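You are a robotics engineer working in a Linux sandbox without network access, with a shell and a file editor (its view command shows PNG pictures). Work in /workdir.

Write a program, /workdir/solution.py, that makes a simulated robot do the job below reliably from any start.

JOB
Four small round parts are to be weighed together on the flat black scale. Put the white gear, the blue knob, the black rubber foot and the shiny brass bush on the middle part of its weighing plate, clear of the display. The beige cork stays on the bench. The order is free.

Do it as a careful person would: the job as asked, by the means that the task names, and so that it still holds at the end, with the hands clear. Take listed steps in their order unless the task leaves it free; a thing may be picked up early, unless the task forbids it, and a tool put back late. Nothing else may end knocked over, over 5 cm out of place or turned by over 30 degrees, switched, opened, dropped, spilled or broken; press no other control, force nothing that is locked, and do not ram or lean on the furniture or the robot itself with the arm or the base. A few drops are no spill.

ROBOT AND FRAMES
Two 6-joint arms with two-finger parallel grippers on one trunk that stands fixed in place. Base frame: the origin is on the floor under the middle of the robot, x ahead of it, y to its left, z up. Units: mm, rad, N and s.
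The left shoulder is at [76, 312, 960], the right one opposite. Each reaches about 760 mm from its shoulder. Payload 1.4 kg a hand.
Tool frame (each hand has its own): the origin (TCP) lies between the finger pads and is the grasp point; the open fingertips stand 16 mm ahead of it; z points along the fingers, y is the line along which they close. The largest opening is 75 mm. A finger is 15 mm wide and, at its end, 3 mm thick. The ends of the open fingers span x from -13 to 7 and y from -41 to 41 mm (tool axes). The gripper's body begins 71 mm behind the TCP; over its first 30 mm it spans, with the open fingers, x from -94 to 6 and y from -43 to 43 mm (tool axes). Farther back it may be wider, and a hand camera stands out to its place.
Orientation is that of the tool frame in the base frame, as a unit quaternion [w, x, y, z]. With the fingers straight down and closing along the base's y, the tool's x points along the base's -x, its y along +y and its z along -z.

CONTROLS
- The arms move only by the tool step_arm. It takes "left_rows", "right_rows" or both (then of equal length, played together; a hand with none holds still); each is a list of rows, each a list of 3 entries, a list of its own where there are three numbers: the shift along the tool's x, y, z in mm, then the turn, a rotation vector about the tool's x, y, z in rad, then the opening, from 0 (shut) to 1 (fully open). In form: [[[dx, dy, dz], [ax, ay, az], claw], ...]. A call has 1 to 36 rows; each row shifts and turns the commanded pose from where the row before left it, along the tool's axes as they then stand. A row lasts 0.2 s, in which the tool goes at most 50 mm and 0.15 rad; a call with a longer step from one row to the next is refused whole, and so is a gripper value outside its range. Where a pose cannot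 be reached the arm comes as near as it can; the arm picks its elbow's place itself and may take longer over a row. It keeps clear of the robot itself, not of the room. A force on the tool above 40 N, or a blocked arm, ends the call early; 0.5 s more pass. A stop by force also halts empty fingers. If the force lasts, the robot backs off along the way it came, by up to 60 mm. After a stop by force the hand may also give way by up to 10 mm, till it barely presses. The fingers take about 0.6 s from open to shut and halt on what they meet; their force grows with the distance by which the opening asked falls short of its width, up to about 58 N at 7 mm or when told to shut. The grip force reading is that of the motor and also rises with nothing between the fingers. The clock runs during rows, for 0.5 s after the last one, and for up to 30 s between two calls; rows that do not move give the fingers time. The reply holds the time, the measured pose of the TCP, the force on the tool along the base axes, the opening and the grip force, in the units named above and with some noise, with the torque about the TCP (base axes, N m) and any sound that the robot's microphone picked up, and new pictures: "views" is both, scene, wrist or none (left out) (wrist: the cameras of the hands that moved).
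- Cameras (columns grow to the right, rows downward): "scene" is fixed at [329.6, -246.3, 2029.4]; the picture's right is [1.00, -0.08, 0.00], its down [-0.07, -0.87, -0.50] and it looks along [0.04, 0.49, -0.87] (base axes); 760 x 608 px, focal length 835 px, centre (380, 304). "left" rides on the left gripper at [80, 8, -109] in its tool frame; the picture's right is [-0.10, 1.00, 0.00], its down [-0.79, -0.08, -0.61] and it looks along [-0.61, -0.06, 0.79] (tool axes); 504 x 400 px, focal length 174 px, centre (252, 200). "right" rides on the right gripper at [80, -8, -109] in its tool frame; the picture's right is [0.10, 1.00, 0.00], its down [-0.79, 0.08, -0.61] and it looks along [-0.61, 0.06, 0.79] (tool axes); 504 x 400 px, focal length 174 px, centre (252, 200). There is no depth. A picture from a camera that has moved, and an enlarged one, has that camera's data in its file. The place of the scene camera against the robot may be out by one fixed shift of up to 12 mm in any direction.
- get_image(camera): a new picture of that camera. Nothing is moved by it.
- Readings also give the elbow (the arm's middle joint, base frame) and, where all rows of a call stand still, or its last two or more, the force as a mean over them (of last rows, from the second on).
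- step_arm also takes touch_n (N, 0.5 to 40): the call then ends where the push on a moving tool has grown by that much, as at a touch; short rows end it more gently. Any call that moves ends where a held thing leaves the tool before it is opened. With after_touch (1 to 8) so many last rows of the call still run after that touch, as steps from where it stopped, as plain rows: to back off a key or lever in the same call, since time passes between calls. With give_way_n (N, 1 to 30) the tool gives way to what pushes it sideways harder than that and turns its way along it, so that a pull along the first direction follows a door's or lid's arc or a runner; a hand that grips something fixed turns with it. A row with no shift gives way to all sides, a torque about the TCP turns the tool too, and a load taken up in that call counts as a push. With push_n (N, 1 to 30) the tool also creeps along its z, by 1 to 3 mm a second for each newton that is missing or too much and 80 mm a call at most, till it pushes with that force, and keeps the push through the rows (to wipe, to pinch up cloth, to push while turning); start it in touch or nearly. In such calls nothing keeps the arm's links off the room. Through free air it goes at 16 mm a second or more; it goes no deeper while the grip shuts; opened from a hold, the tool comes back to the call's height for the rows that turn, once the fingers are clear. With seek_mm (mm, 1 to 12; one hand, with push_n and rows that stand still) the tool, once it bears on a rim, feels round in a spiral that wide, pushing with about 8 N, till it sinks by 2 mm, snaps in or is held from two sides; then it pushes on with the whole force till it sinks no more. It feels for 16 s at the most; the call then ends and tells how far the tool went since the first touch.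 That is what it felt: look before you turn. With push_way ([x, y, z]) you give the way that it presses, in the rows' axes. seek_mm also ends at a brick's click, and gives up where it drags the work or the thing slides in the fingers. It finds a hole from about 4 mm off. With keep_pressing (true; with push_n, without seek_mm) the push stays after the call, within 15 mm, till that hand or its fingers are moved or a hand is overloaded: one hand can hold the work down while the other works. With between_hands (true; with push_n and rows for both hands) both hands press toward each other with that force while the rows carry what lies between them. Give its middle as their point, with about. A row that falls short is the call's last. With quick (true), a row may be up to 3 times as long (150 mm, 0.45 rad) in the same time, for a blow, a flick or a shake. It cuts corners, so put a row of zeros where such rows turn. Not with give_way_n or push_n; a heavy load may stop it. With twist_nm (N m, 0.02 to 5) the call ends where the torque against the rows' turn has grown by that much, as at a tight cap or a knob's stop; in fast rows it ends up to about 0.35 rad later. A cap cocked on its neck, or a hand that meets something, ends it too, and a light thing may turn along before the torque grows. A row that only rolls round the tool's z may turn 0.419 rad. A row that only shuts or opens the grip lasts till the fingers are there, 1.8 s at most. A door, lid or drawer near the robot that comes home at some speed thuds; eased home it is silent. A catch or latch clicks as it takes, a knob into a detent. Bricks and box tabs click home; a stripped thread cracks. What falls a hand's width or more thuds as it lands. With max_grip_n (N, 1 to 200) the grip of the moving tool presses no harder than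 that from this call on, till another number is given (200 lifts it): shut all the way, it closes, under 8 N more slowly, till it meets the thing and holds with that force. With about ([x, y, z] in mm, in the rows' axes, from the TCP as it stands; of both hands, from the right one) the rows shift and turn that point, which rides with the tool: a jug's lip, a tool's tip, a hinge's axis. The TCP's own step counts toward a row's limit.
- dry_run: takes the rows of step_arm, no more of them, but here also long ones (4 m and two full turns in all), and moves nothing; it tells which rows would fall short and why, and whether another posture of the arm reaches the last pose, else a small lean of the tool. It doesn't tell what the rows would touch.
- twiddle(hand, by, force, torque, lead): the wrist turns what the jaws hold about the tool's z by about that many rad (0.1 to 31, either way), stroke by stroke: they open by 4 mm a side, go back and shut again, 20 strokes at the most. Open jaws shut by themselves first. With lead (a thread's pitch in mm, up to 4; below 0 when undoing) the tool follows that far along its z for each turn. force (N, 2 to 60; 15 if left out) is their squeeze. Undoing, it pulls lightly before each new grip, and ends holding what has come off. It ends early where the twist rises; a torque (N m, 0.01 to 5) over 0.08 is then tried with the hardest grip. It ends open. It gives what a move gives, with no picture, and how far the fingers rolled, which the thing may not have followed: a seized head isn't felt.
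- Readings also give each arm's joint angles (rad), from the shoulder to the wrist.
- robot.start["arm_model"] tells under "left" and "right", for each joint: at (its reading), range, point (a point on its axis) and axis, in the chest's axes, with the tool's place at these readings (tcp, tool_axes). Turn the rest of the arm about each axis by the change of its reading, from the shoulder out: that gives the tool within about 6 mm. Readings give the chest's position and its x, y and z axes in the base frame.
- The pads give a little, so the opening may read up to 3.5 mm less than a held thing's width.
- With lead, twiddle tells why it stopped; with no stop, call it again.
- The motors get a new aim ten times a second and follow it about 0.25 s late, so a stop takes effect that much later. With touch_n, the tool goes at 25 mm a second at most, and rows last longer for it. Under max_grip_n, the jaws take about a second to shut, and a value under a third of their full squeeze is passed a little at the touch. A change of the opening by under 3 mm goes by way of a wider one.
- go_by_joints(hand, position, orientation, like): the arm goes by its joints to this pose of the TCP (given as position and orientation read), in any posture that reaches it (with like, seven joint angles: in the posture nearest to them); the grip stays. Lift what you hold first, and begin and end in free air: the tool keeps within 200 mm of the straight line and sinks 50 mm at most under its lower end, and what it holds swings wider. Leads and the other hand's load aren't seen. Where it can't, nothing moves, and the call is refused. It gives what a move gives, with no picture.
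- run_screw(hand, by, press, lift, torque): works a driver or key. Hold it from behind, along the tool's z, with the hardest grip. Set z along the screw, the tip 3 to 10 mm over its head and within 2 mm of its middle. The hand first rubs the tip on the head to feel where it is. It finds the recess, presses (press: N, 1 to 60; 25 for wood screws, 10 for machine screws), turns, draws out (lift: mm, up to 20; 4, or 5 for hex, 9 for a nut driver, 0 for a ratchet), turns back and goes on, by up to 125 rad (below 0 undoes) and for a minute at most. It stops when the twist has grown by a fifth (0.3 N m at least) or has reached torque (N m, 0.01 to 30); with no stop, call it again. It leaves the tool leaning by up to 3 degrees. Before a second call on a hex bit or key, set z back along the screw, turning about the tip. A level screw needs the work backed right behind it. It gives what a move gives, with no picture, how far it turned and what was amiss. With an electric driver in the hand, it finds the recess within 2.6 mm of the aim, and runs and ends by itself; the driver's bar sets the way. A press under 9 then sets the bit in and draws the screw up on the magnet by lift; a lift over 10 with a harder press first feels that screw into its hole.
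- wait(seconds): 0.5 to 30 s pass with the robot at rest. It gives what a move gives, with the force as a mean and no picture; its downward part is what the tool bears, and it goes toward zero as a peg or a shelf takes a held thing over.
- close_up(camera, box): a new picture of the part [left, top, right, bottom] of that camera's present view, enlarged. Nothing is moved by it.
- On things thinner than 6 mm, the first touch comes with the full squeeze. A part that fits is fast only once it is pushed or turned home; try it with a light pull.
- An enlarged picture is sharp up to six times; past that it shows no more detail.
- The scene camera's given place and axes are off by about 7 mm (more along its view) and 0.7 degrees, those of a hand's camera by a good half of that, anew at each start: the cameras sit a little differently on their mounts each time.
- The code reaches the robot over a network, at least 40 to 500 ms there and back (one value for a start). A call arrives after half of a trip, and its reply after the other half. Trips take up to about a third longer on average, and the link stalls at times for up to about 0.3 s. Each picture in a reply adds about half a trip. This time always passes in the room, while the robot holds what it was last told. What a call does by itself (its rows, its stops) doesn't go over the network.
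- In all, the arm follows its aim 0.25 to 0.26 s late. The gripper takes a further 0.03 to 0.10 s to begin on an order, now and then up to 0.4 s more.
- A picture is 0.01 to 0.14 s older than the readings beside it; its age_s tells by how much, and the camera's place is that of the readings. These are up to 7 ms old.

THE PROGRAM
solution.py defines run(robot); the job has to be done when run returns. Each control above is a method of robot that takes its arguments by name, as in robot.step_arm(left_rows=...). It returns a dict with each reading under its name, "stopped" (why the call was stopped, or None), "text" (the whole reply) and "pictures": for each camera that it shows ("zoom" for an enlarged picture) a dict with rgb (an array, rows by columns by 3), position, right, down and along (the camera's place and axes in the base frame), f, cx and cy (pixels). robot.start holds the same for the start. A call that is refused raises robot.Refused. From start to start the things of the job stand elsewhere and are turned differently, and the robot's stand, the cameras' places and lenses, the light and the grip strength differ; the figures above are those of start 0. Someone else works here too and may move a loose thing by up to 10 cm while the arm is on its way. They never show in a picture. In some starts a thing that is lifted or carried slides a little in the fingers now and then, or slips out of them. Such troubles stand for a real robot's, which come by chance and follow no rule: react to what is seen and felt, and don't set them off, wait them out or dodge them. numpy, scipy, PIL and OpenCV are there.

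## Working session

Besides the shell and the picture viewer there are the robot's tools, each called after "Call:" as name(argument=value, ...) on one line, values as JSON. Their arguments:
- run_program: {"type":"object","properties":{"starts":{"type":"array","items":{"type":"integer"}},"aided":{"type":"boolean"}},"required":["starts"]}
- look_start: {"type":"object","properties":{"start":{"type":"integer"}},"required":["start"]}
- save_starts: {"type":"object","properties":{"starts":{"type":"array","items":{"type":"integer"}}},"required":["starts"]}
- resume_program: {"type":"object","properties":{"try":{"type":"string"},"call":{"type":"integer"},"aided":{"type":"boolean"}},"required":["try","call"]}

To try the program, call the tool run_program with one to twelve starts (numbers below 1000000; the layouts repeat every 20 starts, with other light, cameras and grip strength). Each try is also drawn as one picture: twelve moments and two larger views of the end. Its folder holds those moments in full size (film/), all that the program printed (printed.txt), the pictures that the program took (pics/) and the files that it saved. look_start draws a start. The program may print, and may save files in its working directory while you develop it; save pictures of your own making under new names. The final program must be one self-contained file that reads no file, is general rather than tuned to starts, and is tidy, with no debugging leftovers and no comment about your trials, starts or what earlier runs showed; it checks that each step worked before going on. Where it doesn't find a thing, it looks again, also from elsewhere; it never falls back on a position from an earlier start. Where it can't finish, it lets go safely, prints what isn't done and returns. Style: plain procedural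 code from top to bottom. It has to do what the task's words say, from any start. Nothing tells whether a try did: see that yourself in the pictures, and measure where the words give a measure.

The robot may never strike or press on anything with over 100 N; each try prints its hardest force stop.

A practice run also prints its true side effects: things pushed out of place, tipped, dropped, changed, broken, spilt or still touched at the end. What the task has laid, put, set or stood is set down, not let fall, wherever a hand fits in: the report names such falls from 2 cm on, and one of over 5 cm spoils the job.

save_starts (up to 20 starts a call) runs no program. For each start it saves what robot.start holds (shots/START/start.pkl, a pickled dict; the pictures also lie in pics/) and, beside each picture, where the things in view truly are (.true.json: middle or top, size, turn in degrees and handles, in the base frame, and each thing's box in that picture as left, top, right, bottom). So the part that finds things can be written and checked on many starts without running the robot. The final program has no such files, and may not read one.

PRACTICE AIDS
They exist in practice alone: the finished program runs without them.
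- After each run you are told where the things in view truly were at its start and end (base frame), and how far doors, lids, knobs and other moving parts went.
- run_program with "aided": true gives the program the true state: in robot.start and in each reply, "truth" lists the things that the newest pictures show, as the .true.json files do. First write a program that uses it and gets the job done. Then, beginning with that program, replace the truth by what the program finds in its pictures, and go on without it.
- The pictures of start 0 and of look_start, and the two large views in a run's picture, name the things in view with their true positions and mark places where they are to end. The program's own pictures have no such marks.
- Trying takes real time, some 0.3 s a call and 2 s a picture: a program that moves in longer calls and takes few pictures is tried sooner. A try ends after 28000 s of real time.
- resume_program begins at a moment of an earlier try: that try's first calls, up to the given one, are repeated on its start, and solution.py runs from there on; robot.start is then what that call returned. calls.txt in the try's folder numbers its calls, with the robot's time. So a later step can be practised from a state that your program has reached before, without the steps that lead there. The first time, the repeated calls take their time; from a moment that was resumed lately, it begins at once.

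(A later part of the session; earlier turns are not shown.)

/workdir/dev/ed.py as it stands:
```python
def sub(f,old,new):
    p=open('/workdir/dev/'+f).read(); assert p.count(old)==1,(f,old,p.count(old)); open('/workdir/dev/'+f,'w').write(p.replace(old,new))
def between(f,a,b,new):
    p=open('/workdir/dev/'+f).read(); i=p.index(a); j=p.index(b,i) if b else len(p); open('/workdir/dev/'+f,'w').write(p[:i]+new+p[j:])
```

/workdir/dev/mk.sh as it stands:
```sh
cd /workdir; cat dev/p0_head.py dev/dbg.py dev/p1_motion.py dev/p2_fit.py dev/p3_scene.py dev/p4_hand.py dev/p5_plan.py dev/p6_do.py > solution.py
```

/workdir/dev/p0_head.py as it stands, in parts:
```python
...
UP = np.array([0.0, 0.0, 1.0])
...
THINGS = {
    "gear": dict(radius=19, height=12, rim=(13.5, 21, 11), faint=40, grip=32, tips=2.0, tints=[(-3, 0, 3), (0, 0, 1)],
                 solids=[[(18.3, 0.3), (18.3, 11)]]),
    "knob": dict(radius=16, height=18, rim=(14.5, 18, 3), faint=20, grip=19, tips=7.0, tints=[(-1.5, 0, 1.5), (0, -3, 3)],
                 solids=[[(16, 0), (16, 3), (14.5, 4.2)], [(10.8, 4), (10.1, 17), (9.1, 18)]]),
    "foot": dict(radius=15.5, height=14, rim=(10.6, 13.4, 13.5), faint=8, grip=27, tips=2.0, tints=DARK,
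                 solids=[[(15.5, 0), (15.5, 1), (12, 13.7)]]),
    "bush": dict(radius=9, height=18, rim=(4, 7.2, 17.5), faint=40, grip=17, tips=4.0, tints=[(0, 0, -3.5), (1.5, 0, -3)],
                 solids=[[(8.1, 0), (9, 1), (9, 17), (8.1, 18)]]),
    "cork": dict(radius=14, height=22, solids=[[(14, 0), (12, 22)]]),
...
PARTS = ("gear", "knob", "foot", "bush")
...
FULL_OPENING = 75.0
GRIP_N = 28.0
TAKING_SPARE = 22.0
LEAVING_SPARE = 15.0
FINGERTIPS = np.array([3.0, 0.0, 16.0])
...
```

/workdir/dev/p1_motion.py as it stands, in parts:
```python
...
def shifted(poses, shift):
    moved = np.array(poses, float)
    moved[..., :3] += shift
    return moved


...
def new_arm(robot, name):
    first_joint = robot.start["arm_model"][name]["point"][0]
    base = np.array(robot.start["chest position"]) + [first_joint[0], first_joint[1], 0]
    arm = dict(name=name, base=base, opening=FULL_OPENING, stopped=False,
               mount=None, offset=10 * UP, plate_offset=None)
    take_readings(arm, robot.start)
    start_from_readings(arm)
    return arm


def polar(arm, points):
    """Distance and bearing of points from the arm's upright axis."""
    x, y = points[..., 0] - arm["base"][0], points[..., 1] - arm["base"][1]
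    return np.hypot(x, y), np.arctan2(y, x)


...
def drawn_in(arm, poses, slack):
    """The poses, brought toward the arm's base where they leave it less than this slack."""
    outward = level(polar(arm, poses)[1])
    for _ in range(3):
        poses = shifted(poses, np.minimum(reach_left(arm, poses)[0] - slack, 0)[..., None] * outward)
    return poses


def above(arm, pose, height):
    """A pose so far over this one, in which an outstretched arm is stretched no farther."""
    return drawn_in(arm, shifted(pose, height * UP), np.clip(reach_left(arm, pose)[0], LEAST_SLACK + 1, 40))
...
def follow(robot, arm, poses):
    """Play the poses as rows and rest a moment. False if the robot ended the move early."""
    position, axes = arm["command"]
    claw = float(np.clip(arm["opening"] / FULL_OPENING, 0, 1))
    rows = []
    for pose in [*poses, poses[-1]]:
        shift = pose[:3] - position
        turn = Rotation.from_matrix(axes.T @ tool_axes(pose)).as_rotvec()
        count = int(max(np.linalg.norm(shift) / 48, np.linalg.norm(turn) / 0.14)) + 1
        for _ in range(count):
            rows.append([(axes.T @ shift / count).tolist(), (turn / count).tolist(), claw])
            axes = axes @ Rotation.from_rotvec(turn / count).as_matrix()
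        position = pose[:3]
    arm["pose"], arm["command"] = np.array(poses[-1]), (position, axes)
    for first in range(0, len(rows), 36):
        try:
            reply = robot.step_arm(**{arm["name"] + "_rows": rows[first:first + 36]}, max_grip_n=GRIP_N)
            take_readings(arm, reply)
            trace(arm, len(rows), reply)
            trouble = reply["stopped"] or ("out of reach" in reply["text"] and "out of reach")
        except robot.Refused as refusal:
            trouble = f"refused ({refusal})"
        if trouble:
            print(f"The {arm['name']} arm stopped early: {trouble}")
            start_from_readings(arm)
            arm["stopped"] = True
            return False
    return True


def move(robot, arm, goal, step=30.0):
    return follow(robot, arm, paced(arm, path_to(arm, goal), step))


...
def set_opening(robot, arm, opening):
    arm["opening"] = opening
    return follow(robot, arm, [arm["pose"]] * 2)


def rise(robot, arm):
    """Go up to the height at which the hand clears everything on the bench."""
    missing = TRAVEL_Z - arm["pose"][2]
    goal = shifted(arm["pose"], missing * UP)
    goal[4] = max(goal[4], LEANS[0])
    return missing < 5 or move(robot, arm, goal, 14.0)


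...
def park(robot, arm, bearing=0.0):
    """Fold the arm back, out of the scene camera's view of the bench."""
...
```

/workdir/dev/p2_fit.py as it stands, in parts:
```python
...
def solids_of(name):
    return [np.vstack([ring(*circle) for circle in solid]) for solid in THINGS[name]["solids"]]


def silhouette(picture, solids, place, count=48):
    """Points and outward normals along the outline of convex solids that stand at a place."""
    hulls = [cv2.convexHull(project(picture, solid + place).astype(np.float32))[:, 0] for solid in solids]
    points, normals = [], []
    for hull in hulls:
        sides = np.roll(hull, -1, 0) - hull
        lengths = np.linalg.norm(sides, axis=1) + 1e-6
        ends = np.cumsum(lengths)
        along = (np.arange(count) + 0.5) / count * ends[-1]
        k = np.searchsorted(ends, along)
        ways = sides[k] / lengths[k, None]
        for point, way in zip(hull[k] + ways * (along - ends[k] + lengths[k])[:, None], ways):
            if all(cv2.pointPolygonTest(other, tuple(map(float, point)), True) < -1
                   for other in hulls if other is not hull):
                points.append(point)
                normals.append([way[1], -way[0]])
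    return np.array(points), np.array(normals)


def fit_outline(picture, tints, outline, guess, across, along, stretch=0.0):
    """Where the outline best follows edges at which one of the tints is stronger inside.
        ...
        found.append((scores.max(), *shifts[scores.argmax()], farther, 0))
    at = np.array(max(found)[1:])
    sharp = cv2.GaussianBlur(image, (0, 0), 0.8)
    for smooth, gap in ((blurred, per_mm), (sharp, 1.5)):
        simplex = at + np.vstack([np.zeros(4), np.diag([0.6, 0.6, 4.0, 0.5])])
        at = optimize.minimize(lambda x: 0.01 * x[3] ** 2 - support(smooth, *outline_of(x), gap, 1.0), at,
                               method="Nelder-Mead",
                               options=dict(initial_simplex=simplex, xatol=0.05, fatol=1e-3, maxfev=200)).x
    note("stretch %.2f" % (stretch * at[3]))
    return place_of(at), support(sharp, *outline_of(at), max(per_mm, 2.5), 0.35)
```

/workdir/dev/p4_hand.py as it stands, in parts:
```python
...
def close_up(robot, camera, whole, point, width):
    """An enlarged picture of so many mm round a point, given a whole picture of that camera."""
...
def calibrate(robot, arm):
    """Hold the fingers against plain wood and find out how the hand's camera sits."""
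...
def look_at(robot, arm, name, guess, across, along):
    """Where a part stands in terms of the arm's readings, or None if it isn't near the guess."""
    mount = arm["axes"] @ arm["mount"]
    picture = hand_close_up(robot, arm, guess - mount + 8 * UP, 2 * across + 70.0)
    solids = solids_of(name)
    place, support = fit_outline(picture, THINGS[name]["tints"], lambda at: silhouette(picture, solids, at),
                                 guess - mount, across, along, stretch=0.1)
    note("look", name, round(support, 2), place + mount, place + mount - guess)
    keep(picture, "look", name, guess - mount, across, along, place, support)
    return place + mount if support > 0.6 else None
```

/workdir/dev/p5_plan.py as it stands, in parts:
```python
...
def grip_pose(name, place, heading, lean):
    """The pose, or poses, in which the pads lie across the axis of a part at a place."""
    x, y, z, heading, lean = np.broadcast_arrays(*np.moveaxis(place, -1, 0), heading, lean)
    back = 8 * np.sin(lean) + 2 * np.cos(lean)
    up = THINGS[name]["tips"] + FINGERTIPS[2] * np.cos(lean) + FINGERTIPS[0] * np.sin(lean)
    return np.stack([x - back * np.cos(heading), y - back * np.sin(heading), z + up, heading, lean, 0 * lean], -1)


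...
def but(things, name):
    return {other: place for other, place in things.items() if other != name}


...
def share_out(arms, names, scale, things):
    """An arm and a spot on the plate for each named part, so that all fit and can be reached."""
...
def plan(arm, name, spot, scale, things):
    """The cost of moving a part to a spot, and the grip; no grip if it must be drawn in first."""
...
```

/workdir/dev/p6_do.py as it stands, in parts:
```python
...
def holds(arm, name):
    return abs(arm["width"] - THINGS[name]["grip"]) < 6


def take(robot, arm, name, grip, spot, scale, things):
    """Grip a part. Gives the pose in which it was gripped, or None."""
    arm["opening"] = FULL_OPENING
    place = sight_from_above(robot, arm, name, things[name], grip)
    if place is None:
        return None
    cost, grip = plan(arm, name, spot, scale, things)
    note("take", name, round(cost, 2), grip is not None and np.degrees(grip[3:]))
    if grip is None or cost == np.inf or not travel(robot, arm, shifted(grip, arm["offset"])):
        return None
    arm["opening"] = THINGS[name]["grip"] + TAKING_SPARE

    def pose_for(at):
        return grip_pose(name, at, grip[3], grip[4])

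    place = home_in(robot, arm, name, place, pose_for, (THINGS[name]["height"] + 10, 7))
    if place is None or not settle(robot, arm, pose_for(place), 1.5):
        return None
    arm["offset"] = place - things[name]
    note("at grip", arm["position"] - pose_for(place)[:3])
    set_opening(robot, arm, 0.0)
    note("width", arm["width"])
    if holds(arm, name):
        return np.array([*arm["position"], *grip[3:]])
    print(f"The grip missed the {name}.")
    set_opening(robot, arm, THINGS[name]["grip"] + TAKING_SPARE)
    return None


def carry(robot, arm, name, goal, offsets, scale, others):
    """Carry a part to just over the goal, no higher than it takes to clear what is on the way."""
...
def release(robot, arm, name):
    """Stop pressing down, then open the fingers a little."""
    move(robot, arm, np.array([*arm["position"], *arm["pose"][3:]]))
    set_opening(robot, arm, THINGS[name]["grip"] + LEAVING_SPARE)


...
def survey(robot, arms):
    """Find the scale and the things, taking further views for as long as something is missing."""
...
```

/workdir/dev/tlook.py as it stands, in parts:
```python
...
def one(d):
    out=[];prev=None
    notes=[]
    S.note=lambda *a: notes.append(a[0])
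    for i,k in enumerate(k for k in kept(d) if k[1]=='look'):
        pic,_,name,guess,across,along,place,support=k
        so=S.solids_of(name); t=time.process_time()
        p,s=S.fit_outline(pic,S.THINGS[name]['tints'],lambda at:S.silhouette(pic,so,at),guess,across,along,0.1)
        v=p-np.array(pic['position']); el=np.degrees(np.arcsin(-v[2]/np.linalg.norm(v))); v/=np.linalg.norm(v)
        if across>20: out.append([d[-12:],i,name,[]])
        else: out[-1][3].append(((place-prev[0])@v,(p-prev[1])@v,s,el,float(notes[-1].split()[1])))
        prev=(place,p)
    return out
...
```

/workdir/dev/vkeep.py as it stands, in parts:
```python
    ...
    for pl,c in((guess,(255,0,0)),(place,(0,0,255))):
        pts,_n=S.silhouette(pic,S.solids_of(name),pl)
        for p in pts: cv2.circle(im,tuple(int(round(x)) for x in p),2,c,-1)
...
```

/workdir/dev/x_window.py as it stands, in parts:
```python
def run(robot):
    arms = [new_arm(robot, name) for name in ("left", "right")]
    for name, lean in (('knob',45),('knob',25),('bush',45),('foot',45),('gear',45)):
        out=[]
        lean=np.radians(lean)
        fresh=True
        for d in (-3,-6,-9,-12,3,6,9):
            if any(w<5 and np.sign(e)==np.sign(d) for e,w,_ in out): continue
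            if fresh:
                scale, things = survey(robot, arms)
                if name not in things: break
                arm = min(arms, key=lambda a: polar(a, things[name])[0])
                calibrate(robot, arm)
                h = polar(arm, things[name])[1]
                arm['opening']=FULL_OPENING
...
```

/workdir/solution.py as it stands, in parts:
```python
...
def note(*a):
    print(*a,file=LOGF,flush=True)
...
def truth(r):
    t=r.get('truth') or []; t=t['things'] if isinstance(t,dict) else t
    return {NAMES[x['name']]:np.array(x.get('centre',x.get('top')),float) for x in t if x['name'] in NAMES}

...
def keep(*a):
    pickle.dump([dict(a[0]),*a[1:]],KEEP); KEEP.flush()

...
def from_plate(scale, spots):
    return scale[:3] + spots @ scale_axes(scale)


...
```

Call:
run_program(starts=[106,110,104,1], aided=true)

```text
start 106: the program ran to its end; ended at 582 s after 357 calls; force stops 0; side effects: none; picture: runs/019_start106/film.png
truly, at the start (base frame, mm): nylon gear middle [526.0, 377.0, 926.0], turned -169.0 degrees; bench scale pan top [530.0, 130.0, 938.0], turned -90.0 degrees; brass bush middle [348.0, 139.0, 929.0], turned -6.0 degrees; control knob middle [590.0, 333.0, 929.0], turned -129.0 degrees; rubber foot middle [396.0, 284.0, 927.0], turned 95.0 degrees; printer heater dial middle [50.0, 641.0, 956.0], turned to 0.0 degrees (shut 0.0, open 90.0); printer door middle [186.0, 643.0, 1170.0], turned to 0.0 degrees (shut 0.0, open 115.0); printer start button middle [310.0, 646.0, 967.0], slid to -0.0 (shut 0.0, open 3.0); build plate middle [180.0, 851.0, 1018.0], slid to -0.0 (shut 0.0, open 200.0); filament printer middle [219.0, 840.0, 1171.0], turned 0.0 degrees; filament spool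 middle [407.0, 870.0, 1184.0], turned 0.0 degrees
truly, at the end (base frame, mm): nylon gear middle [526.0, 377.0, 926.0], turned -169.0 degrees; bench scale pan top [530.0, 130.0, 938.0], turned -90.0 degrees; brass bush middle [359.0, 134.0, 929.0], turned 14.0 degrees; control knob middle [544.0, 341.0, 929.0], turned -82.0 degrees; rubber foot middle [397.0, 284.0, 927.0], turned 95.0 degrees; bench scale tare button middle [426.0, 75.0, 939.0], slid to -0.0 (shut 0.0, open 2.0); bench scale middle [512.0, 130.0, 929.0], turned -90.0 degrees; printer start button middle [310.0, 646.0, 967.0], slid to -0.0 (shut 0.0, open 3.0); printer door middle [186.0, 643.0, 1170.0], turned to 0.0 degrees (shut 0.0, open 115.0); printer heater dial middle [50.0, 641.0, 956.0], turned to 0.0 degrees (shut 0.0, open 90.0); cork stopper middle [552.0, -50.0, 931.0], turned -90.0 degrees
truly, parts that move: printer heater dial turns from 0 (shut) to 90 (open) degrees: 0 at the start, 0 to 0 on the way, 0 at the end; printer door turns from 0 (shut) to 115 (open) degrees: 0 at the start, 0 to 0 on the way, 0 at the end; printer start button slides from 0 (shut) to 3 (open) mm: -0 at the start, -0 to -0 on the way, -0 at the end; build plate slides from 0 (shut) to 200 (open) mm: -0 at the start, -0 to -0 on the way, -0 at the end; bench scale tare button slides from 0 (shut) to 2 (open) mm: -0 at the start, -0 to -0 on the way, -0 at the end
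knob 45 [(-3, 19.9, 'at -1.0/-0.8 moved 0.4'), (-6, 19.5, 'at -5.9/3.5 moved 0.2'), (-9, 19.6, 'at -9.6/-0.9 moved 0.3'), (-12, 18.7, 'at -10.9/1.8 moved 0.5'), (3, 19.2, 'at 3.2/-0.3 moved -0.3'), (6, 0.0, 'at 6.9/-2.5 moved None')]
The left arm stopped early: stopped in row 1 (left hand): the held thing left the tool; the commanded pose is now the measured one
knob 25 [(-3, 19.9, 'at -4.2/1.4 moved 0.0'), (-6, 20.1, 'at -3.8/0.1 moved 0.9'), (-9, 19.0, 'at -7.7/4.0 moved 0.7'), (-12, 19.7, 'at -12.9/-2.0 moved 0.4'), (3, 20.1, 'at 3.1/0.4 moved 0.7'), (6, 17.8, 'at 7.3/3.8 moved -0.4'), (9, 0.1, 'at 10.5/2.8 moved None')]
bush 45 [(-3, 18.1, 'at -0.7/1.5 moved 0.9'), (-6, 0.2, 'at -6.6/1.5 moved None'), (3, 17.2, 'at 2.1/-1.4 moved 0.2'), (6, 17.0, 'at 5.4/0.1 moved 0.3'), (9, 16.9, 'at 9.5/1.4 moved 0.3')]
foot 45 [(-3, 29.3, 'at -2.0/-0.1 moved 0.3'), (-6, 28.8, 'at -6.9/0.5 moved 0.3'), (-9, 28.3, 'at -8.7/-0.0 moved -0.3'), (-12, 25.0, 'at -12.3/0.1 moved 0.4'), (3, 27.0, 'at 4.5/-0.4 moved 0.6'), (6, 25.6, 'at 6.7/0.2 moved -0.0'), (9, 24.2, 'at 9.2/0.5 moved 0.7')]
gear 45 [(-3, -1, 0)]

start 110: the program ran to its end; ended at 504 s after 354 calls; force stops 0; side effects: none; picture: runs/019_start110/film.png
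truly, at the start (base frame, mm): nylon gear middle [382.0, 384.0, 926.0], turned -129.0 degrees; bench scale pan top [578.0, 209.0, 938.0], turned -90.0 degrees; brass bush middle [379.0, 136.0, 929.0], turned -111.0 degrees; control knob middle [624.0, 362.0, 929.0], turned -40.0 degrees; rubber foot middle [348.0, 300.0, 927.0], turned 15.0 degrees; bench scale tare button middle [474.0, 154.0, 939.0], slid to -0.0 (shut 0.0, open 2.0); bench scale middle [560.0, 209.0, 929.0], turned -90.0 degrees; printer start button middle [310.0, 646.0, 967.0], slid to -0.0 (shut 0.0, open 3.0); printer door middle [186.0, 643.0, 1170.0], turned to 0.0 degrees (shut 0.0, open 115.0); cork stopper middle [600.0, 29.0, 931.0], turned -90.0 degrees; printer heater dial middle [50.0, 641.0, 956.0], turned to 0.0 degrees (shut 0.0, open 90.0)
truly, at the end (base frame, mm): nylon gear middle [400.0, 390.0, 926.0], turned -121.0 degrees; bench scale pan top [578.0, 209.0, 938.0], turned -90.0 degrees; brass bush middle [385.0, 134.0, 929.0], turned -117.0 degrees; control knob middle [623.0, 353.0, 929.0], turned -40.0 degrees; rubber foot middle [348.0, 295.0, 927.0], turned 13.0 degrees; bench scale middle [560.0, 209.0, 929.0], turned -90.0 degrees; bench scale tare button middle [474.0, 154.0, 939.0], slid to -0.0 (shut 0.0, open 2.0); printer start button middle [310.0, 646.0, 967.0], slid to -0.0 (shut 0.0, open 3.0); printer door middle [186.0, 643.0, 1170.0], turned to 0.0 degrees (shut 0.0, open 115.0); cork stopper middle [600.0, 29.0, 931.0], turned -90.0 degrees; printer heater dial middle [50.0, 641.0, 956.0], turned to 0.0 degrees (shut 0.0, open 90.0)
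truly, parts that move: bench scale tare button slides from 0 (shut) to 2 (open) mm: -0 at the start, -0 to -0 on the way, -0 at the end; printer start button slides from 0 (shut) to 3 (open) mm: -0 at the start, -0 to -0 on the way, -0 at the end; printer door turns from 0 (shut) to 115 (open) degrees: 0 at the start, 0 to 0 on the way, 0 at the end; printer heater dial turns from 0 (shut) to 90 (open) degrees: 0 at the start, 0 to 0 on the way, 0 at the end
knob 45 [(-3, 20.0, 'at -2.8/-1.2 moved 0.2'), (-6, 19.9, 'at -6.3/1.9 moved 0.0'), (-9, 19.8, 'at -9.3/0.5 moved -0.0'), (-12, 19.5, 'at -12.6/0.0 moved -0.4'), (3, 18.8, 'at 6.0/-0.2 moved -0.6'), (6, 18.9, 'at 5.6/-0.1 moved 0.6'), (9, 17.5, 'at 9.4/-3.4 moved -2.5')]
knob 25 [(-3, -1, 0)]
bush 45 [(-3, 17.1, 'at -2.8/0.5 moved -0.0'), (-6, 16.9, 'at -5.6/1.9 moved 0.2'), (-9, 0.1, 'at -9.5/0.5 moved None'), (3, 17.3, 'at 3.3/0.0 moved 1.0'), (6, 17.2, 'at 5.5/-2.1 moved 0.4'), (9, 17.1, 'at 8.7/-0.6 moved 0.8')]
foot 45 [(-3, 29.1, 'at -2.4/0.8 moved 0.7'), (-6, 28.4, 'at -5.7/0.5 moved -0.1'), (-9, 26.8, 'at -8.3/0.2 moved 0.5'), (-12, 25.2, 'at -10.6/0.7 moved 0.5'), (3, 28.0, 'at 3.7/0.8 moved 0.4'), (6, 26.2, 'at 6.6/0.9 moved 0.7'), (9, 23.8, 'at 10.8/1.3 moved 0.6')]
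gear 45 [(-3, 30.6, 'at -3.6/-0.7 moved 1.0'), (-6, 0.2, 'at -5.6/0.5 moved None'), (3, 30.7, 'at 3.6/0.5 moved 2.3'), (6, 30.8, 'at 7.0/0.9 moved 0.4'), (9, 30.8, 'at 9.8/0.3 moved -0.3')]

start 104: the program ran to its end; ended at 470 s after 325 calls; force stops 0; side effects: none; picture: runs/019_start104/film.png
truly, at the start (base frame, mm): nylon gear middle [402.0, 457.0, 926.0], turned 1.0 degrees; bench scale pan top [609.0, 230.0, 938.0], turned -90.0 degrees; brass bush middle [375.0, 102.0, 929.0], turned 145.0 degrees; control knob middle [634.0, 387.0, 929.0], turned -78.0 degrees; rubber foot middle [568.0, 369.0, 927.0], turned -93.0 degrees; printer heater dial middle [50.0, 741.0, 956.0], turned to 0.0 degrees (shut 0.0, open 90.0); printer door middle [186.0, 743.0, 1170.0], turned to 0.0 degrees (shut 0.0, open 115.0); printer start button middle [310.0, 746.0, 967.0], slid to -0.0 (shut 0.0, open 3.0); build plate middle [180.0, 951.0, 1018.0], slid to -0.0 (shut 0.0, open 200.0); filament printer middle [219.0, 940.0, 1171.0], turned 0.0 degrees
truly, at the end (base frame, mm): nylon gear middle [428.0, 468.0, 926.0], turned -58.0 degrees; bench scale pan top [609.0, 230.0, 938.0], turned -90.0 degrees; brass bush middle [388.0, 101.0, 929.0], turned 125.0 degrees; control knob middle [622.0, 389.0, 929.0], turned -97.0 degrees; rubber foot middle [568.0, 372.0, 927.0], turned -94.0 degrees; bench scale middle [591.0, 230.0, 929.0], turned -90.0 degrees; printer start button middle [310.0, 746.0, 967.0], slid to -0.0 (shut 0.0, open 3.0); bench scale tare button middle [505.0, 175.0, 939.0], slid to -0.0 (shut 0.0, open 2.0); printer door middle [186.0, 743.0, 1170.0], turned to 0.0 degrees (shut 0.0, open 115.0)
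truly, parts that move: printer heater dial turns from 0 (shut) to 90 (open) degrees: 0 at the start, 0 to 0 on the way, 0 at the end; printer door turns from 0 (shut) to 115 (open) degrees: 0 at the start, 0 to 0 on the way, 0 at the end; printer start button slides from 0 (shut) to 3 (open) mm: -0 at the start, -0 to -0 on the way, -0 at the end; build plate slides from 0 (shut) to 200 (open) mm: -0 at the start, -0 to -0 on the way, -0 at the end; bench scale tare button slides from 0 (shut) to 2 (open) mm: -0 at the start, -0 to -0 on the way, -0 at the end
knob 45 [(-3, 20.4, 'at -1.2/-1.0 moved 1.8'), (-6, 19.8, 'at -5.7/0.7 moved 0.2'), (-9, 19.3, 'at -8.4/1.7 moved -0.2'), (-12, 19.0, 'at -12.9/-0.5 moved -0.6'), (3, 0.0, 'at 5.8/-1.3 moved None')]
knob 25 [(-3, -1, 0)]
bush 45 [(-3, 16.9, 'at -2.3/-0.3 moved 0.6'), (-6, 16.8, 'at -5.5/0.4 moved 0.5'), (-9, 0.0, 'at -8.0/-0.0 moved None'), (3, 18.3, 'at 4.1/-1.2 moved -0.3'), (6, 17.9, 'at 6.2/0.0 moved 0.1'), (9, 18.0, 'at 10.0/1.3 moved 0.7')]
foot 45 [(-3, 29.1, 'at -1.8/-0.4 moved 0.5'), (-6, 29.1, 'at -5.6/-0.8 moved 0.2'), (-9, 27.8, 'at -7.6/0.4 moved -0.3'), (-12, 25.3, 'at -12.4/-0.4 moved 0.1'), (3, 27.5, 'at 3.7/-0.1 moved 0.4'), (6, 26.3, 'at 5.8/-0.2 moved 0.8'), (9, 24.1, 'at 10.1/-0.4 moved 0.6')]
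gear 45 [(-3, 0.0, 'at -1.6/-0.6 moved None'), (3, 32.1, 'at 3.8/-0.3 moved 0.4'), (6, 32.5, 'at 6.6/-1.3 moved -0.3'), (9, 32.3, 'at 9.8/0.7 moved 0.2')]

start 1: the program ran to its end; ended at 658 s after 379 calls; force stops 0; side effects: none; picture: runs/019_start1/film.png
truly, at the start (base frame, mm): nylon gear middle [395.0, 205.0, 926.0], turned -90.0 degrees; bench scale pan top [578.0, -18.0, 938.0], turned -90.0 degrees; brass bush middle [429.0, -183.0, 929.0], turned 174.0 degrees; control knob middle [613.0, 119.0, 929.0], turned -153.0 degrees; rubber foot middle [492.0, 149.0, 927.0], turned 23.0 degrees; bench scale tare button middle [474.0, -73.0, 939.0], slid to -0.0 (shut 0.0, open 2.0); bench scale middle [560.0, -18.0, 929.0], turned -90.0 degrees
truly, at the end (base frame, mm): nylon gear middle [413.0, 205.0, 926.0], turned -94.0 degrees; bench scale pan top [578.0, -18.0, 938.0], turned -90.0 degrees; brass bush middle [462.0, -177.0, 929.0], turned 166.0 degrees; control knob middle [626.0, 113.0, 929.0], turned -124.0 degrees; rubber foot middle [492.0, 146.0, 927.0], turned 22.0 degrees; bench scale middle [560.0, -18.0, 929.0], turned -90.0 degrees; bench scale tare button middle [474.0, -73.0, 939.0], slid to -0.0 (shut 0.0, open 2.0); cork stopper middle [600.0, -198.0, 931.0], turned -90.0 degrees
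truly, parts that move: bench scale tare button slides from 0 (shut) to 2 (open) mm: -0 at the start, -0 to -0 on the way, -0 at the end
knob 45 [(-3, 20.6, 'at -2.0/-1.1 moved 0.7'), (-6, 19.9, 'at -5.3/-0.6 moved 0.2'), (-9, 19.5, 'at -7.2/1.5 moved 0.6'), (-12, 0.0, 'at -11.2/-2.1 moved None'), (3, 18.9, 'at 5.1/-1.3 moved -0.0'), (6, 17.7, 'at 7.0/-1.8 moved -2.3'), (9, 18.0, 'at 10.2/-3.9 moved -1.7')]
knob 25 [(-3, -1, 0)]
bush 45 [(-3, 17.7, 'at -2.7/-0.7 moved 1.0'), (-6, 0.0, 'at -5.8/0.7 moved None'), (3, 17.8, 'at 2.4/0.7 moved -0.1'), (6, 18.2, 'at 5.4/0.6 moved -0.2'), (9, 17.6, 'at 7.1/-1.7 moved 0.8')]
foot 45 [(-3, 29.1, 'at -3.4/-0.5 moved 0.3'), (-6, 29.6, 'at -6.1/-0.2 moved 0.1'), (-9, 26.5, 'at -10.3/-0.1 moved 0.4'), (-12, 26.1, 'at -10.5/-0.5 moved 1.0'), (3, 26.9, 'at 3.9/0.2 moved 0.0'), (6, 25.2, 'at 6.5/0.3 moved -0.1'), (9, 23.3, 'at 9.7/0.9 moved -0.1')]
gear 45 [(-3, 30.5, 'at -2.1/0.4 moved 4.9'), (-6, 30.6, 'at -1.2/-1.5 moved 0.4'), (-9, 30.5, 'at -4.8/-0.5 moved 0.8'), (-12, 0.3, 'at -11.1/1.3 moved None'), (3, 32.6, 'at 4.0/-0.1 moved 0.3'), (6, 32.7, 'at 6.1/-1.6 moved 0.1'), (9, 32.9, 'at 9.7/-1.3 moved 0.1')]
```

```bash
cd /workdir && python3 - <<'E'
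import sys; sys.path.insert(0,'dev')
from ed import *
sub('p0_head.py','[(18.3, 0.3), (18.3, 11)]','[(19, 0.3), (19, 11.4)]')
sub('p0_head.py','[[(16, 0), (16, 3), (14.5, 4.2)], [(10.8, 4), (10.1, 17), (9.1, 18)]]','[[(15.6, 0), (15.6, 3), (14.1, 4.1)], [(10.4, 4), (9.8, 16.6), (8.8, 17.6)]]')
sub('p0_head.py','[(15.5, 0), (15.5, 1), (12, 13.7)]','[(15.2, 0), (15.2, 1), (11.8, 13.5)]')
sub('p0_head.py','[(8.1, 0), (9, 1), (9, 17), (8.1, 18)]','[(8.3, 0), (9.2, 1), (9.2, 17.2), (8.3, 18.2)]')
sub('x_window.py','(-3,-6,-9,-12,3,6,9)','(0,-4,-7,-10,4,7,10)')
sub('x_window.py',"(('knob',45),('knob',25),('bush',45),('foot',45),('gear',45))","(('knob',45),('bush',45),('bush',22),('gear',45),('gear',22))")
E
sh dev/mk.sh; cat dev/x_window.py >> solution.py
```

```text
(no output)
```

Call:
run_program(starts=[107,110,104,21], aided=true)

```text
start 107: the program ran to its end; ended at 620 s after 469 calls; force stops 0; side effects: none; picture: runs/020_start107/film.png
truly, at the start (base frame, mm): nylon gear middle [410.0, 244.0, 926.0], turned -121.0 degrees; bench scale pan top [578.0, 8.0, 938.0], turned -90.0 degrees; brass bush middle [376.0, 110.0, 929.0], turned -72.0 degrees; control knob middle [650.0, 272.0, 929.0], turned -59.0 degrees; rubber foot middle [452.0, 139.0, 927.0], turned -1.0 degrees; bench scale tare button middle [474.0, -47.0, 939.0], slid to -0.0 (shut 0.0, open 2.0); bench scale middle [560.0, 8.0, 929.0], turned -90.0 degrees
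truly, at the end (base frame, mm): nylon gear middle [416.0, 244.0, 926.0], turned -139.0 degrees; bench scale pan top [578.0, 8.0, 938.0], turned -90.0 degrees; brass bush middle [378.0, 111.0, 929.0], turned -71.0 degrees; control knob middle [635.0, 274.0, 929.0], turned -53.0 degrees; rubber foot middle [452.0, 139.0, 927.0], turned -1.0 degrees; bench scale middle [560.0, 8.0, 929.0], turned -90.0 degrees; bench scale tare button middle [474.0, -47.0, 939.0], slid to -0.0 (shut 0.0, open 2.0); cork stopper middle [600.0, -172.0, 931.0], turned -90.0 degrees
truly, parts that move: bench scale tare button slides from 0 (shut) to 2 (open) mm: -0 at the start, -0 to -0 on the way, -0 at the end
knob 45 [(0, 19.9, 'at 0.5/0.5 moved 0.4'), (-4, 19.1, 'at -3.4/3.2 moved -0.1'), (-7, 18.7, 'at -7.7/1.8 moved 0.2'), (-10, 18.6, 'at -10.9/0.6 moved -0.0'), (4, 19.8, 'at 2.0/-2.5 moved -0.4'), (7, 19.2, 'at 8.2/-1.8 moved 0.1'), (10, 0.0, 'at 10.1/-3.9 moved None')]
bush 45 [(0, 17.1, 'at 0.1/0.8 moved 0.5'), (-4, 16.7, 'at -3.4/2.8 moved 0.2'), (-7, 16.7, 'at -6.3/1.1 moved 1.0'), (-10, 16.5, 'at -10.3/0.7 moved 0.2'), (4, 17.0, 'at 3.0/-1.0 moved -0.8'), (7, 17.2, 'at 6.4/-0.6 moved 0.7'), (10, 17.2, 'at 10.2/0.1 moved 0.3')]
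bush 22 [(0, 17.0, 'at -0.4/-2.0 moved 0.8'), (-4, 16.9, 'at -4.6/1.5 moved 0.4'), (-7, 16.7, 'at -8.7/1.7 moved -0.1'), (-10, 16.6, 'at -11.1/0.9 moved 0.1'), (4, 16.8, 'at 3.4/-1.2 moved -0.2'), (7, 16.6, 'at 6.9/-0.3 moved 0.9'), (10, 16.9, 'at 9.5/-1.8 moved -0.1')]
gear 45 [(0, 32.9, 'at -0.1/-1.3 moved 0.5'), (-4, 32.7, 'at -4.4/-0.7 moved 0.1'), (-7, 30.3, 'at -6.8/0.6 moved 5.5'), (-10, 30.8, 'at -9.6/-1.1 moved 0.3'), (4, 30.7, 'at 4.0/-1.1 moved 0.0'), (7, 30.7, 'at 6.8/-1.0 moved -0.3'), (10, 30.7, 'at 10.4/0.0 moved 0.1')]
gear 22 [(0, 30.8, 'at -0.5/-1.9 moved 0.3'), (-4, 30.8, 'at -3.8/0.8 moved 0.5'), (-7, 30.4, 'at -7.6/0.2 moved -0.0'), (-10, 30.5, 'at -10.0/0.5 moved 0.3'), (4, 30.5, 'at 3.4/-1.2 moved -0.2'), (7, 30.6, 'at 7.5/-1.2 moved -0.2'), (10, 30.5, 'at 9.5/-1.0 moved -0.2')]

start 110: the program ran to its end; ended at 620 s after 454 calls; force stops 0; side effects: none; picture: runs/020_start110/film.png
truly, at the start (base frame, mm): nylon gear middle [382.0, 384.0, 926.0], turned -129.0 degrees; bench scale pan top [578.0, 209.0, 938.0], turned -90.0 degrees; brass bush middle [379.0, 136.0, 929.0], turned -111.0 degrees; control knob middle [624.0, 362.0, 929.0], turned -40.0 degrees; rubber foot middle [348.0, 300.0, 927.0], turned 15.0 degrees; bench scale tare button middle [474.0, 154.0, 939.0], slid to -0.0 (shut 0.0, open 2.0); bench scale middle [560.0, 209.0, 929.0], turned -90.0 degrees; printer start button middle [310.0, 646.0, 967.0], slid to -0.0 (shut 0.0, open 3.0); printer door middle [186.0, 643.0, 1170.0], turned to 0.0 degrees (shut 0.0, open 115.0); cork stopper middle [600.0, 29.0, 931.0], turned -90.0 degrees; printer heater dial middle [50.0, 641.0, 956.0], turned to 0.0 degrees (shut 0.0, open 90.0)
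truly, at the end (base frame, mm): nylon gear middle [389.0, 369.0, 926.0], turned -126.0 degrees; bench scale pan top [578.0, 209.0, 938.0], turned -90.0 degrees; brass bush middle [381.0, 133.0, 929.0], turned -118.0 degrees; control knob middle [625.0, 360.0, 929.0], turned -39.0 degrees; rubber foot middle [348.0, 300.0, 927.0], turned 15.0 degrees; bench scale tare button middle [474.0, 154.0, 939.0], slid to -0.0 (shut 0.0, open 2.0); bench scale middle [560.0, 209.0, 929.0], turned -90.0 degrees; printer start button middle [310.0, 646.0, 967.0], slid to -0.0 (shut 0.0, open 3.0); cork stopper middle [600.0, 29.0, 931.0], turned -90.0 degrees; printer door middle [186.0, 643.0, 1170.0], turned to 0.0 degrees (shut 0.0, open 115.0); printer heater dial middle [50.0, 641.0, 956.0], turned to 0.0 degrees (shut 0.0, open 90.0)
truly, parts that move: bench scale tare button slides from 0 (shut) to 2 (open) mm: -0 at the start, -0 to -0 on the way, -0 at the end; printer start button slides from 0 (shut) to 3 (open) mm: -0 at the start, -0 to -0 on the way, -0 at the end; printer door turns from 0 (shut) to 115 (open) degrees: 0 at the start, 0 to 0 on the way, 0 at the end; printer heater dial turns from 0 (shut) to 90 (open) degrees: 0 at the start, 0 to 0 on the way, 0 at the end
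knob 45 [(0, 30.5, 'at 0.8/-3.7 moved -0.2'), (-4, 19.0, 'at -5.4/1.7 moved -0.2'), (-7, 18.9, 'at -6.9/1.4 moved 0.7'), (-10, 18.8, 'at -10.7/1.3 moved -0.6'), (4, 19.4, 'at 3.4/0.4 moved -0.9'), (7, 19.2, 'at 6.4/-1.3 moved 0.2'), (10, 18.3, 'at 9.2/0.8 moved -0.1')]
bush 45 [(0, 17.2, 'at 0.6/0.7 moved 0.6'), (-4, 17.0, 'at -4.1/1.0 moved 0.0'), (-7, 16.8, 'at -6.3/-0.7 moved 0.7'), (-10, 16.6, 'at -9.1/0.6 moved -0.0'), (4, 16.7, 'at 5.0/0.5 moved -0.0'), (7, 17.0, 'at 6.7/-1.6 moved 0.3'), (10, 17.1, 'at 10.4/-0.9 moved -0.2')]
bush 22 [(0, 17.1, 'at -0.5/-0.7 moved 0.4'), (-4, 17.1, 'at -5.1/1.2 moved 0.9'), (-7, 17.1, 'at -7.8/2.0 moved 0.1'), (-10, 16.9, 'at -10.9/1.4 moved -0.5'), (4, 17.0, 'at 5.1/0.6 moved -1.5'), (7, 16.8, 'at 8.2/-1.0 moved 1.0'), (10, 16.9, 'at 10.9/-0.7 moved -1.8')]
gear 45 [(0, 31.3, 'at 1.5/-0.1 moved 0.6'), (-4, 30.7, 'at -1.8/2.0 moved 1.2'), (-7, 31.0, 'at -5.8/0.5 moved 0.5'), (-10, 30.5, 'at -10.4/-0.8 moved 0.2'), (4, 30.7, 'at 4.9/-0.3 moved 0.6'), (7, 31.0, 'at 8.1/-0.1 moved 0.1'), (10, 30.5, 'at 10.5/0.1 moved -0.3')]
gear 22 [(0, 30.9, 'at 0.2/0.5 moved 0.3'), (-4, 30.6, 'at -3.4/1.0 moved -0.6'), (-7, 30.4, 'at -6.9/-1.1 moved 0.0'), (-10, 30.8, 'at -9.6/-1.0 moved -0.1'), (4, 31.1, 'at 2.9/0.3 moved -0.8'), (7, 30.6, 'at 6.7/0.0 moved 0.8'), (10, 30.5, 'at 10.9/1.7 moved -1.1')]

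start 104: the program ran to its end; ended at 605 s after 435 calls; force stops 0; side effects: none; picture: runs/020_start104/film.png
truly, at the start (base frame, mm): nylon gear middle [402.0, 457.0, 926.0], turned 1.0 degrees; bench scale pan top [609.0, 230.0, 938.0], turned -90.0 degrees; brass bush middle [375.0, 102.0, 929.0], turned 145.0 degrees; control knob middle [634.0, 387.0, 929.0], turned -78.0 degrees; rubber foot middle [568.0, 369.0, 927.0], turned -93.0 degrees; printer heater dial middle [50.0, 741.0, 956.0], turned to 0.0 degrees (shut 0.0, open 90.0); printer door middle [186.0, 743.0, 1170.0], turned to 0.0 degrees (shut 0.0, open 115.0); printer start button middle [310.0, 746.0, 967.0], slid to -0.0 (shut 0.0, open 3.0); build plate middle [180.0, 951.0, 1018.0], slid to -0.0 (shut 0.0, open 200.0); filament printer middle [219.0, 940.0, 1171.0], turned 0.0 degrees
truly, at the end (base frame, mm): nylon gear middle [446.0, 513.0, 926.0], turned 127.0 degrees; bench scale pan top [609.0, 230.0, 938.0], turned -90.0 degrees; brass bush middle [382.0, 113.0, 929.0], turned 150.0 degrees; control knob middle [721.0, 405.0, 929.0], turned -102.0 degrees; rubber foot middle [568.0, 369.0, 927.0], turned -93.0 degrees; printer start button middle [310.0, 746.0, 967.0], slid to -0.0 (shut 0.0, open 3.0); bench scale middle [591.0, 230.0, 929.0], turned -90.0 degrees; bench scale tare button middle [505.0, 175.0, 939.0], slid to -0.0 (shut 0.0, open 2.0); printer door middle [186.0, 743.0, 1170.0], turned to 0.0 degrees (shut 0.0, open 115.0)
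truly, parts that move: printer heater dial turns from 0 (shut) to 90 (open) degrees: 0 at the start, 0 to 0 on the way, 0 at the end; printer door turns from 0 (shut) to 115 (open) degrees: 0 at the start, 0 to 0 on the way, 0 at the end; printer start button slides from 0 (shut) to 3 (open) mm: -0 at the start, -0 to -0 on the way, -0 at the end; build plate slides from 0 (shut) to 200 (open) mm: -0 at the start, -0 to -0 on the way, -0 at the end; bench scale tare button slides from 0 (shut) to 2 (open) mm: -0 at the start, -0 to -0 on the way, -0 at the end
knob 45 [(0, 30.3, 'at 1.2/-3.4 moved -0.2'), (-4, 19.5, 'at -4.4/1.4 moved 1.1'), (-7, 18.7, 'at -6.5/0.6 moved 0.4'), (-10, 0.0, 'at -9.6/1.0 moved None'), (4, -1, 0)]
bush 45 [(0, 16.7, 'at -0.1/-2.4 moved -0.1'), (-4, 16.9, 'at -3.3/-1.2 moved 0.1'), (-7, 16.9, 'at -6.9/-0.8 moved -0.4'), (-10, 17.0, 'at -8.5/-0.7 moved 0.7'), (4, 17.1, 'at 5.2/-1.3 moved 0.3'), (7, 16.8, 'at 7.9/-0.6 moved 0.1'), (10, 17.0, 'at 9.9/-1.0 moved -0.0')]
bush 22 [(0, 17.1, 'at 0.6/-1.6 moved 0.4'), (-4, 17.2, 'at -3.2/0.5 moved 0.6'), (-7, 16.9, 'at -7.8/1.7 moved -0.4'), (-10, 17.2, 'at -10.3/1.1 moved 0.4'), (4, 16.9, 'at 5.5/-0.2 moved 0.2'), (7, 17.1, 'at 6.5/-1.0 moved -0.6'), (10, 16.8, 'at 10.3/-0.9 moved 0.7')]
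gear 45 [(0, 33.3, 'at -0.1/-0.4 moved 0.2'), (-4, 32.9, 'at -5.0/-0.8 moved -0.2'), (-7, 33.0, 'at -5.1/-0.6 moved 0.9'), (-10, 0.0, 'at -9.7/-0.5 moved None'), (4, 32.7, 'at 4.6/-0.7 moved 0.6'), (7, 32.8, 'at 7.7/0.3 moved 0.1'), (10, 32.2, 'at 10.7/-0.5 moved 0.5')]
gear 22 [(0, 33.2, 'at 0.6/1.5 moved 0.2'), (-4, 32.8, 'at -2.5/0.7 moved 0.1'), (-7, 32.5, 'at -5.2/-1.3 moved 0.2'), (-10, 30.9, 'at -10.5/0.2 moved 0.6'), (4, 32.5, 'at 4.7/0.6 moved 0.3'), (7, 31.6, 'at 6.4/-2.1 moved -1.8'), (10, 30.7, 'at 12.3/-0.8 moved 0.3')]

start 21: the program ran to its end; ended at 795 s after 472 calls; force stops 0; side effects: none; picture: runs/020_start21/film.png
truly, at the start (base frame, mm): nylon gear middle [395.0, 205.0, 926.0], turned -90.0 degrees; bench scale pan top [578.0, -18.0, 938.0], turned -90.0 degrees; brass bush middle [429.0, -183.0, 929.0], turned 174.0 degrees; control knob middle [613.0, 119.0, 929.0], turned -153.0 degrees; rubber foot middle [492.0, 149.0, 927.0], turned 23.0 degrees; bench scale middle [560.0, -18.0, 929.0], turned -90.0 degrees; bench scale tare button middle [474.0, -73.0, 939.0], slid to -0.0 (shut 0.0, open 2.0)
truly, at the end (base frame, mm): nylon gear middle [404.0, 212.0, 926.0], turned -107.0 degrees; bench scale pan top [578.0, -18.0, 938.0], turned -90.0 degrees; brass bush middle [438.0, -180.0, 929.0], turned 152.0 degrees; control knob middle [616.0, 122.0, 929.0], turned -153.0 degrees; rubber foot middle [492.0, 149.0, 927.0], turned 23.0 degrees; bench scale middle [560.0, -18.0, 929.0], turned -90.0 degrees; bench scale tare button middle [474.0, -73.0, 939.0], slid to -0.0 (shut 0.0, open 2.0); cork stopper middle [600.0, -198.0, 931.0], turned -90.0 degrees
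truly, parts that move: bench scale tare button slides from 0 (shut) to 2 (open) mm: -0 at the start, -0 to -0 on the way, -0 at the end
knob 45 [(0, 19.6, 'at 0.7/4.4 moved 0.1'), (-4, 19.4, 'at -3.7/0.3 moved 0.5'), (-7, 19.0, 'at -5.8/1.5 moved 0.8'), (-10, 18.3, 'at -10.0/-0.3 moved 0.4'), (4, 19.2, 'at 6.0/0.6 moved 0.2'), (7, 19.2, 'at 7.0/0.7 moved 0.1'), (10, 19.0, 'at 10.8/-2.3 moved 2.1')]
bush 45 [(0, 18.2, 'at 0.5/1.6 moved -0.3'), (-4, 18.1, 'at -4.1/-0.2 moved 0.8'), (-7, 0.1, 'at -8.0/1.5 moved None'), (4, 17.9, 'at 4.7/-1.4 moved 0.7'), (7, 17.8, 'at 7.0/-0.6 moved 0.2'), (10, 18.0, 'at 10.3/0.9 moved 0.1')]
bush 22 [(0, 17.7, 'at -1.7/-1.0 moved -0.5'), (-4, 18.1, 'at -4.8/1.1 moved 1.0'), (-7, 18.1, 'at -8.2/-0.2 moved -0.1'), (-10, 16.5, 'at -10.6/-0.9 moved 2.5'), (4, 17.0, 'at 3.2/0.0 moved -0.5'), (7, 16.9, 'at 6.2/-1.2 moved -0.2'), (10, 16.8, 'at 10.0/-0.9 moved 0.3')]
gear 45 [(0, 33.1, 'at 0.8/-0.3 moved -0.2'), (-4, 32.7, 'at -2.0/0.4 moved 0.7'), (-7, 30.5, 'at -7.0/-0.3 moved 4.2'), (-10, 30.8, 'at -11.0/-1.0 moved -0.1'), (4, 30.7, 'at 4.6/-0.1 moved 0.6'), (7, 30.8, 'at 7.1/-0.4 moved 0.2'), (10, 30.6, 'at 11.5/-0.7 moved 0.3')]
gear 22 [(0, 30.8, 'at 0.6/-1.1 moved 1.2'), (-4, 30.8, 'at -4.5/-0.6 moved 0.3'), (-7, 30.6, 'at -6.0/-0.5 moved 1.0'), (-10, 30.6, 'at -8.9/-0.7 moved 0.6'), (4, 30.6, 'at 5.1/-0.8 moved 0.3'), (7, 30.2, 'at 7.0/-1.6 moved -1.0'), (10, 30.5, 'at 10.1/0.1 moved -0.2')]
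```

```bash
cd /workdir && python3 - <<'E'
import sys; sys.path.insert(0,'dev')
from ed import *
sub('p0_head.py','grip=32, tips=2.0','grip=32, opening=54, tips=2.0')
sub('p0_head.py','grip=19, tips=7.0','grip=20, opening=48, tips=8.0')
sub('p0_head.py','grip=27, tips=2.0','grip=29, opening=48, tips=2.0')
sub('p0_head.py','grip=17, tips=4.0','grip=17, opening=40, tips=4.0')
sub('p0_head.py','TAKING_SPARE = 22.0\n','')
sub('p5_plan.py','THINGS[name]["grip"] + TAKING_SPARE','THINGS[name]["opening"]')
sub('p6_do.py','arm["opening"] = THINGS[name]["grip"] + TAKING_SPARE','arm["opening"] = THINGS[name]["opening"]')
sub('p6_do.py','set_opening(robot, arm, THINGS[name]["grip"] + TAKING_SPARE)','set_opening(robot, arm, THINGS[name]["opening"])')
sub('p6_do.py','return abs(arm["width"] - THINGS[name]["grip"]) < 6','return 9 < arm["width"] < 2 * THINGS[name]["radius"] + 8')
sub('p6_do.py','set_opening(robot, arm, THINGS[name]["grip"] + LEAVING_SPARE)','set_opening(robot, arm, max(arm["width"], THINGS[name]["grip"]) + LEAVING_SPARE)')
sub('p6_do.py','(THINGS[name]["height"] + 10, 7))','(THINGS[name]["height"] + 10, 5))')
sub('p2_fit.py','''def silhouette(''','''def tipped_solids(name):
    """The part's solids upside down, and on its side in eight directions."""
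    rings, height = THINGS[name]["solids"], THINGS[name]["height"]
    on_side = np.pi / 2 + np.arctan((rings[0][0][0] - rings[-1][-1][0]) / height)
    rests = []
    for angles in [(np.pi, 0), *((on_side, k * np.pi / 4) for k in range(8))]:
        solids = [Rotation.from_euler("yz", angles).apply(solid - height / 2 * UP) for solid in solids_of(name)]
        rests.append([solid - np.vstack(solids)[:, 2].min() * UP for solid in solids])
    return rests


def silhouette(''')
between('p4_hand.py','    solids = solids_of(name)\n    place, support',None,'''
    def fit(solids):
        return fit_outline(picture, THINGS[name]["tints"], lambda at: silhouette(picture, solids, at),
                           guess - mount, across, along, stretch=0.1)

    place, support = fit(solids_of(name))
    rest = 0
    if support < 0.85:
        fits = [(place, support + 0.03), *map(fit, tipped_solids(name))]
        rest = int(np.argmax([f[1] for f in fits]))
        note("rests", np.round([f[1] for f in fits], 2).tolist())
        place, support = max(fits, key=lambda found: found[1])
    note("look", name, round(support, 2), rest, place + mount, place + mount - guess)
    keep(picture, "look", name, guess - mount, across, along, place, support, rest)
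    return place + mount if support > 0.6 else None


''')
sub('p2_fit.py','    note("stretch %.2f" % (stretch * at[3]))\n','')
sub('vkeep.py','place,support=k','place,support=k[:8]; so=([S.solids_of(name)]+S.tipped_solids(name))[k[8] if len(k)>8 else 0]')
sub('vkeep.py','S.silhouette(pic,S.solids_of(name),pl)','S.silhouette(pic,so,pl)')
sub('tlook.py','place,support=k','place,support=k[:8]')
sub('p1_motion.py','''            arm["stopped"] = True\n''','')
sub('p1_motion.py','stopped=False,\n               ','')
between('p1_motion.py','    for _ in range(3):\n        if (np.allclose',None,'''    for _ in range(3):
        if not np.allclose(goal, arm["pose"]) and rise(robot, arm):
            arm["opening"] = FULL_OPENING
            move(robot, arm, goal)


''')
E
cat > dev/x_drop.py <<'E'

def run(robot):
    arms = [new_arm(robot, name) for name in ("left", "right")]
    scale, things = survey(robot, arms)
    rng = np.random.default_rng(int(abs(robot.start['left_position'][0]*10)))
    onplate = MODE(things)
    for arm, name, spot in share_out(arms, list(PARTS), scale, things):
        cost, grip = plan(arm, name, spot, scale, things)
        if grip is None: continue
        calibrate(robot, arm)
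        taken = take(robot, arm, name, grip, spot, scale, things)
        if taken is None: continue
        if onplate:
            g = shifted(grip_pose(name, from_plate(scale, spot), polar(arm, from_plate(scale, spot))[1], taken[4]), arm['offset'])
            carry(robot, arm, name, g, (arm['offset'],)*2, scale, but(things, name))
        else:
            move(robot, arm, shifted(arm['pose'], 25*UP), 8)
        p = shifted(arm['pose'], 15*UP); p[5] = -1.5; p[4] = np.radians(45)
        move(robot, arm, p)
        p[4] = np.radians(72); p[5] = -rng.uniform(1.5, 1.9); p[2] -= 18
        move(robot, arm, p)
        set_opening(robot, arm, 60)
        rise(robot, arm)
        park(robot, arm)
    reply = robot.get_image(camera="scene"); pic = reply['pictures']['scene']
    keep(pic, 'after', truth(reply))
    keep(close_up(robot, 'scene', pic, scale[:3], 260), 'afterplate', scale)
def MODE(things): return things['gear'][1] > 300
E
sh dev/mk.sh; cat dev/x_drop.py >> solution.py
```

```text
(no output)
```

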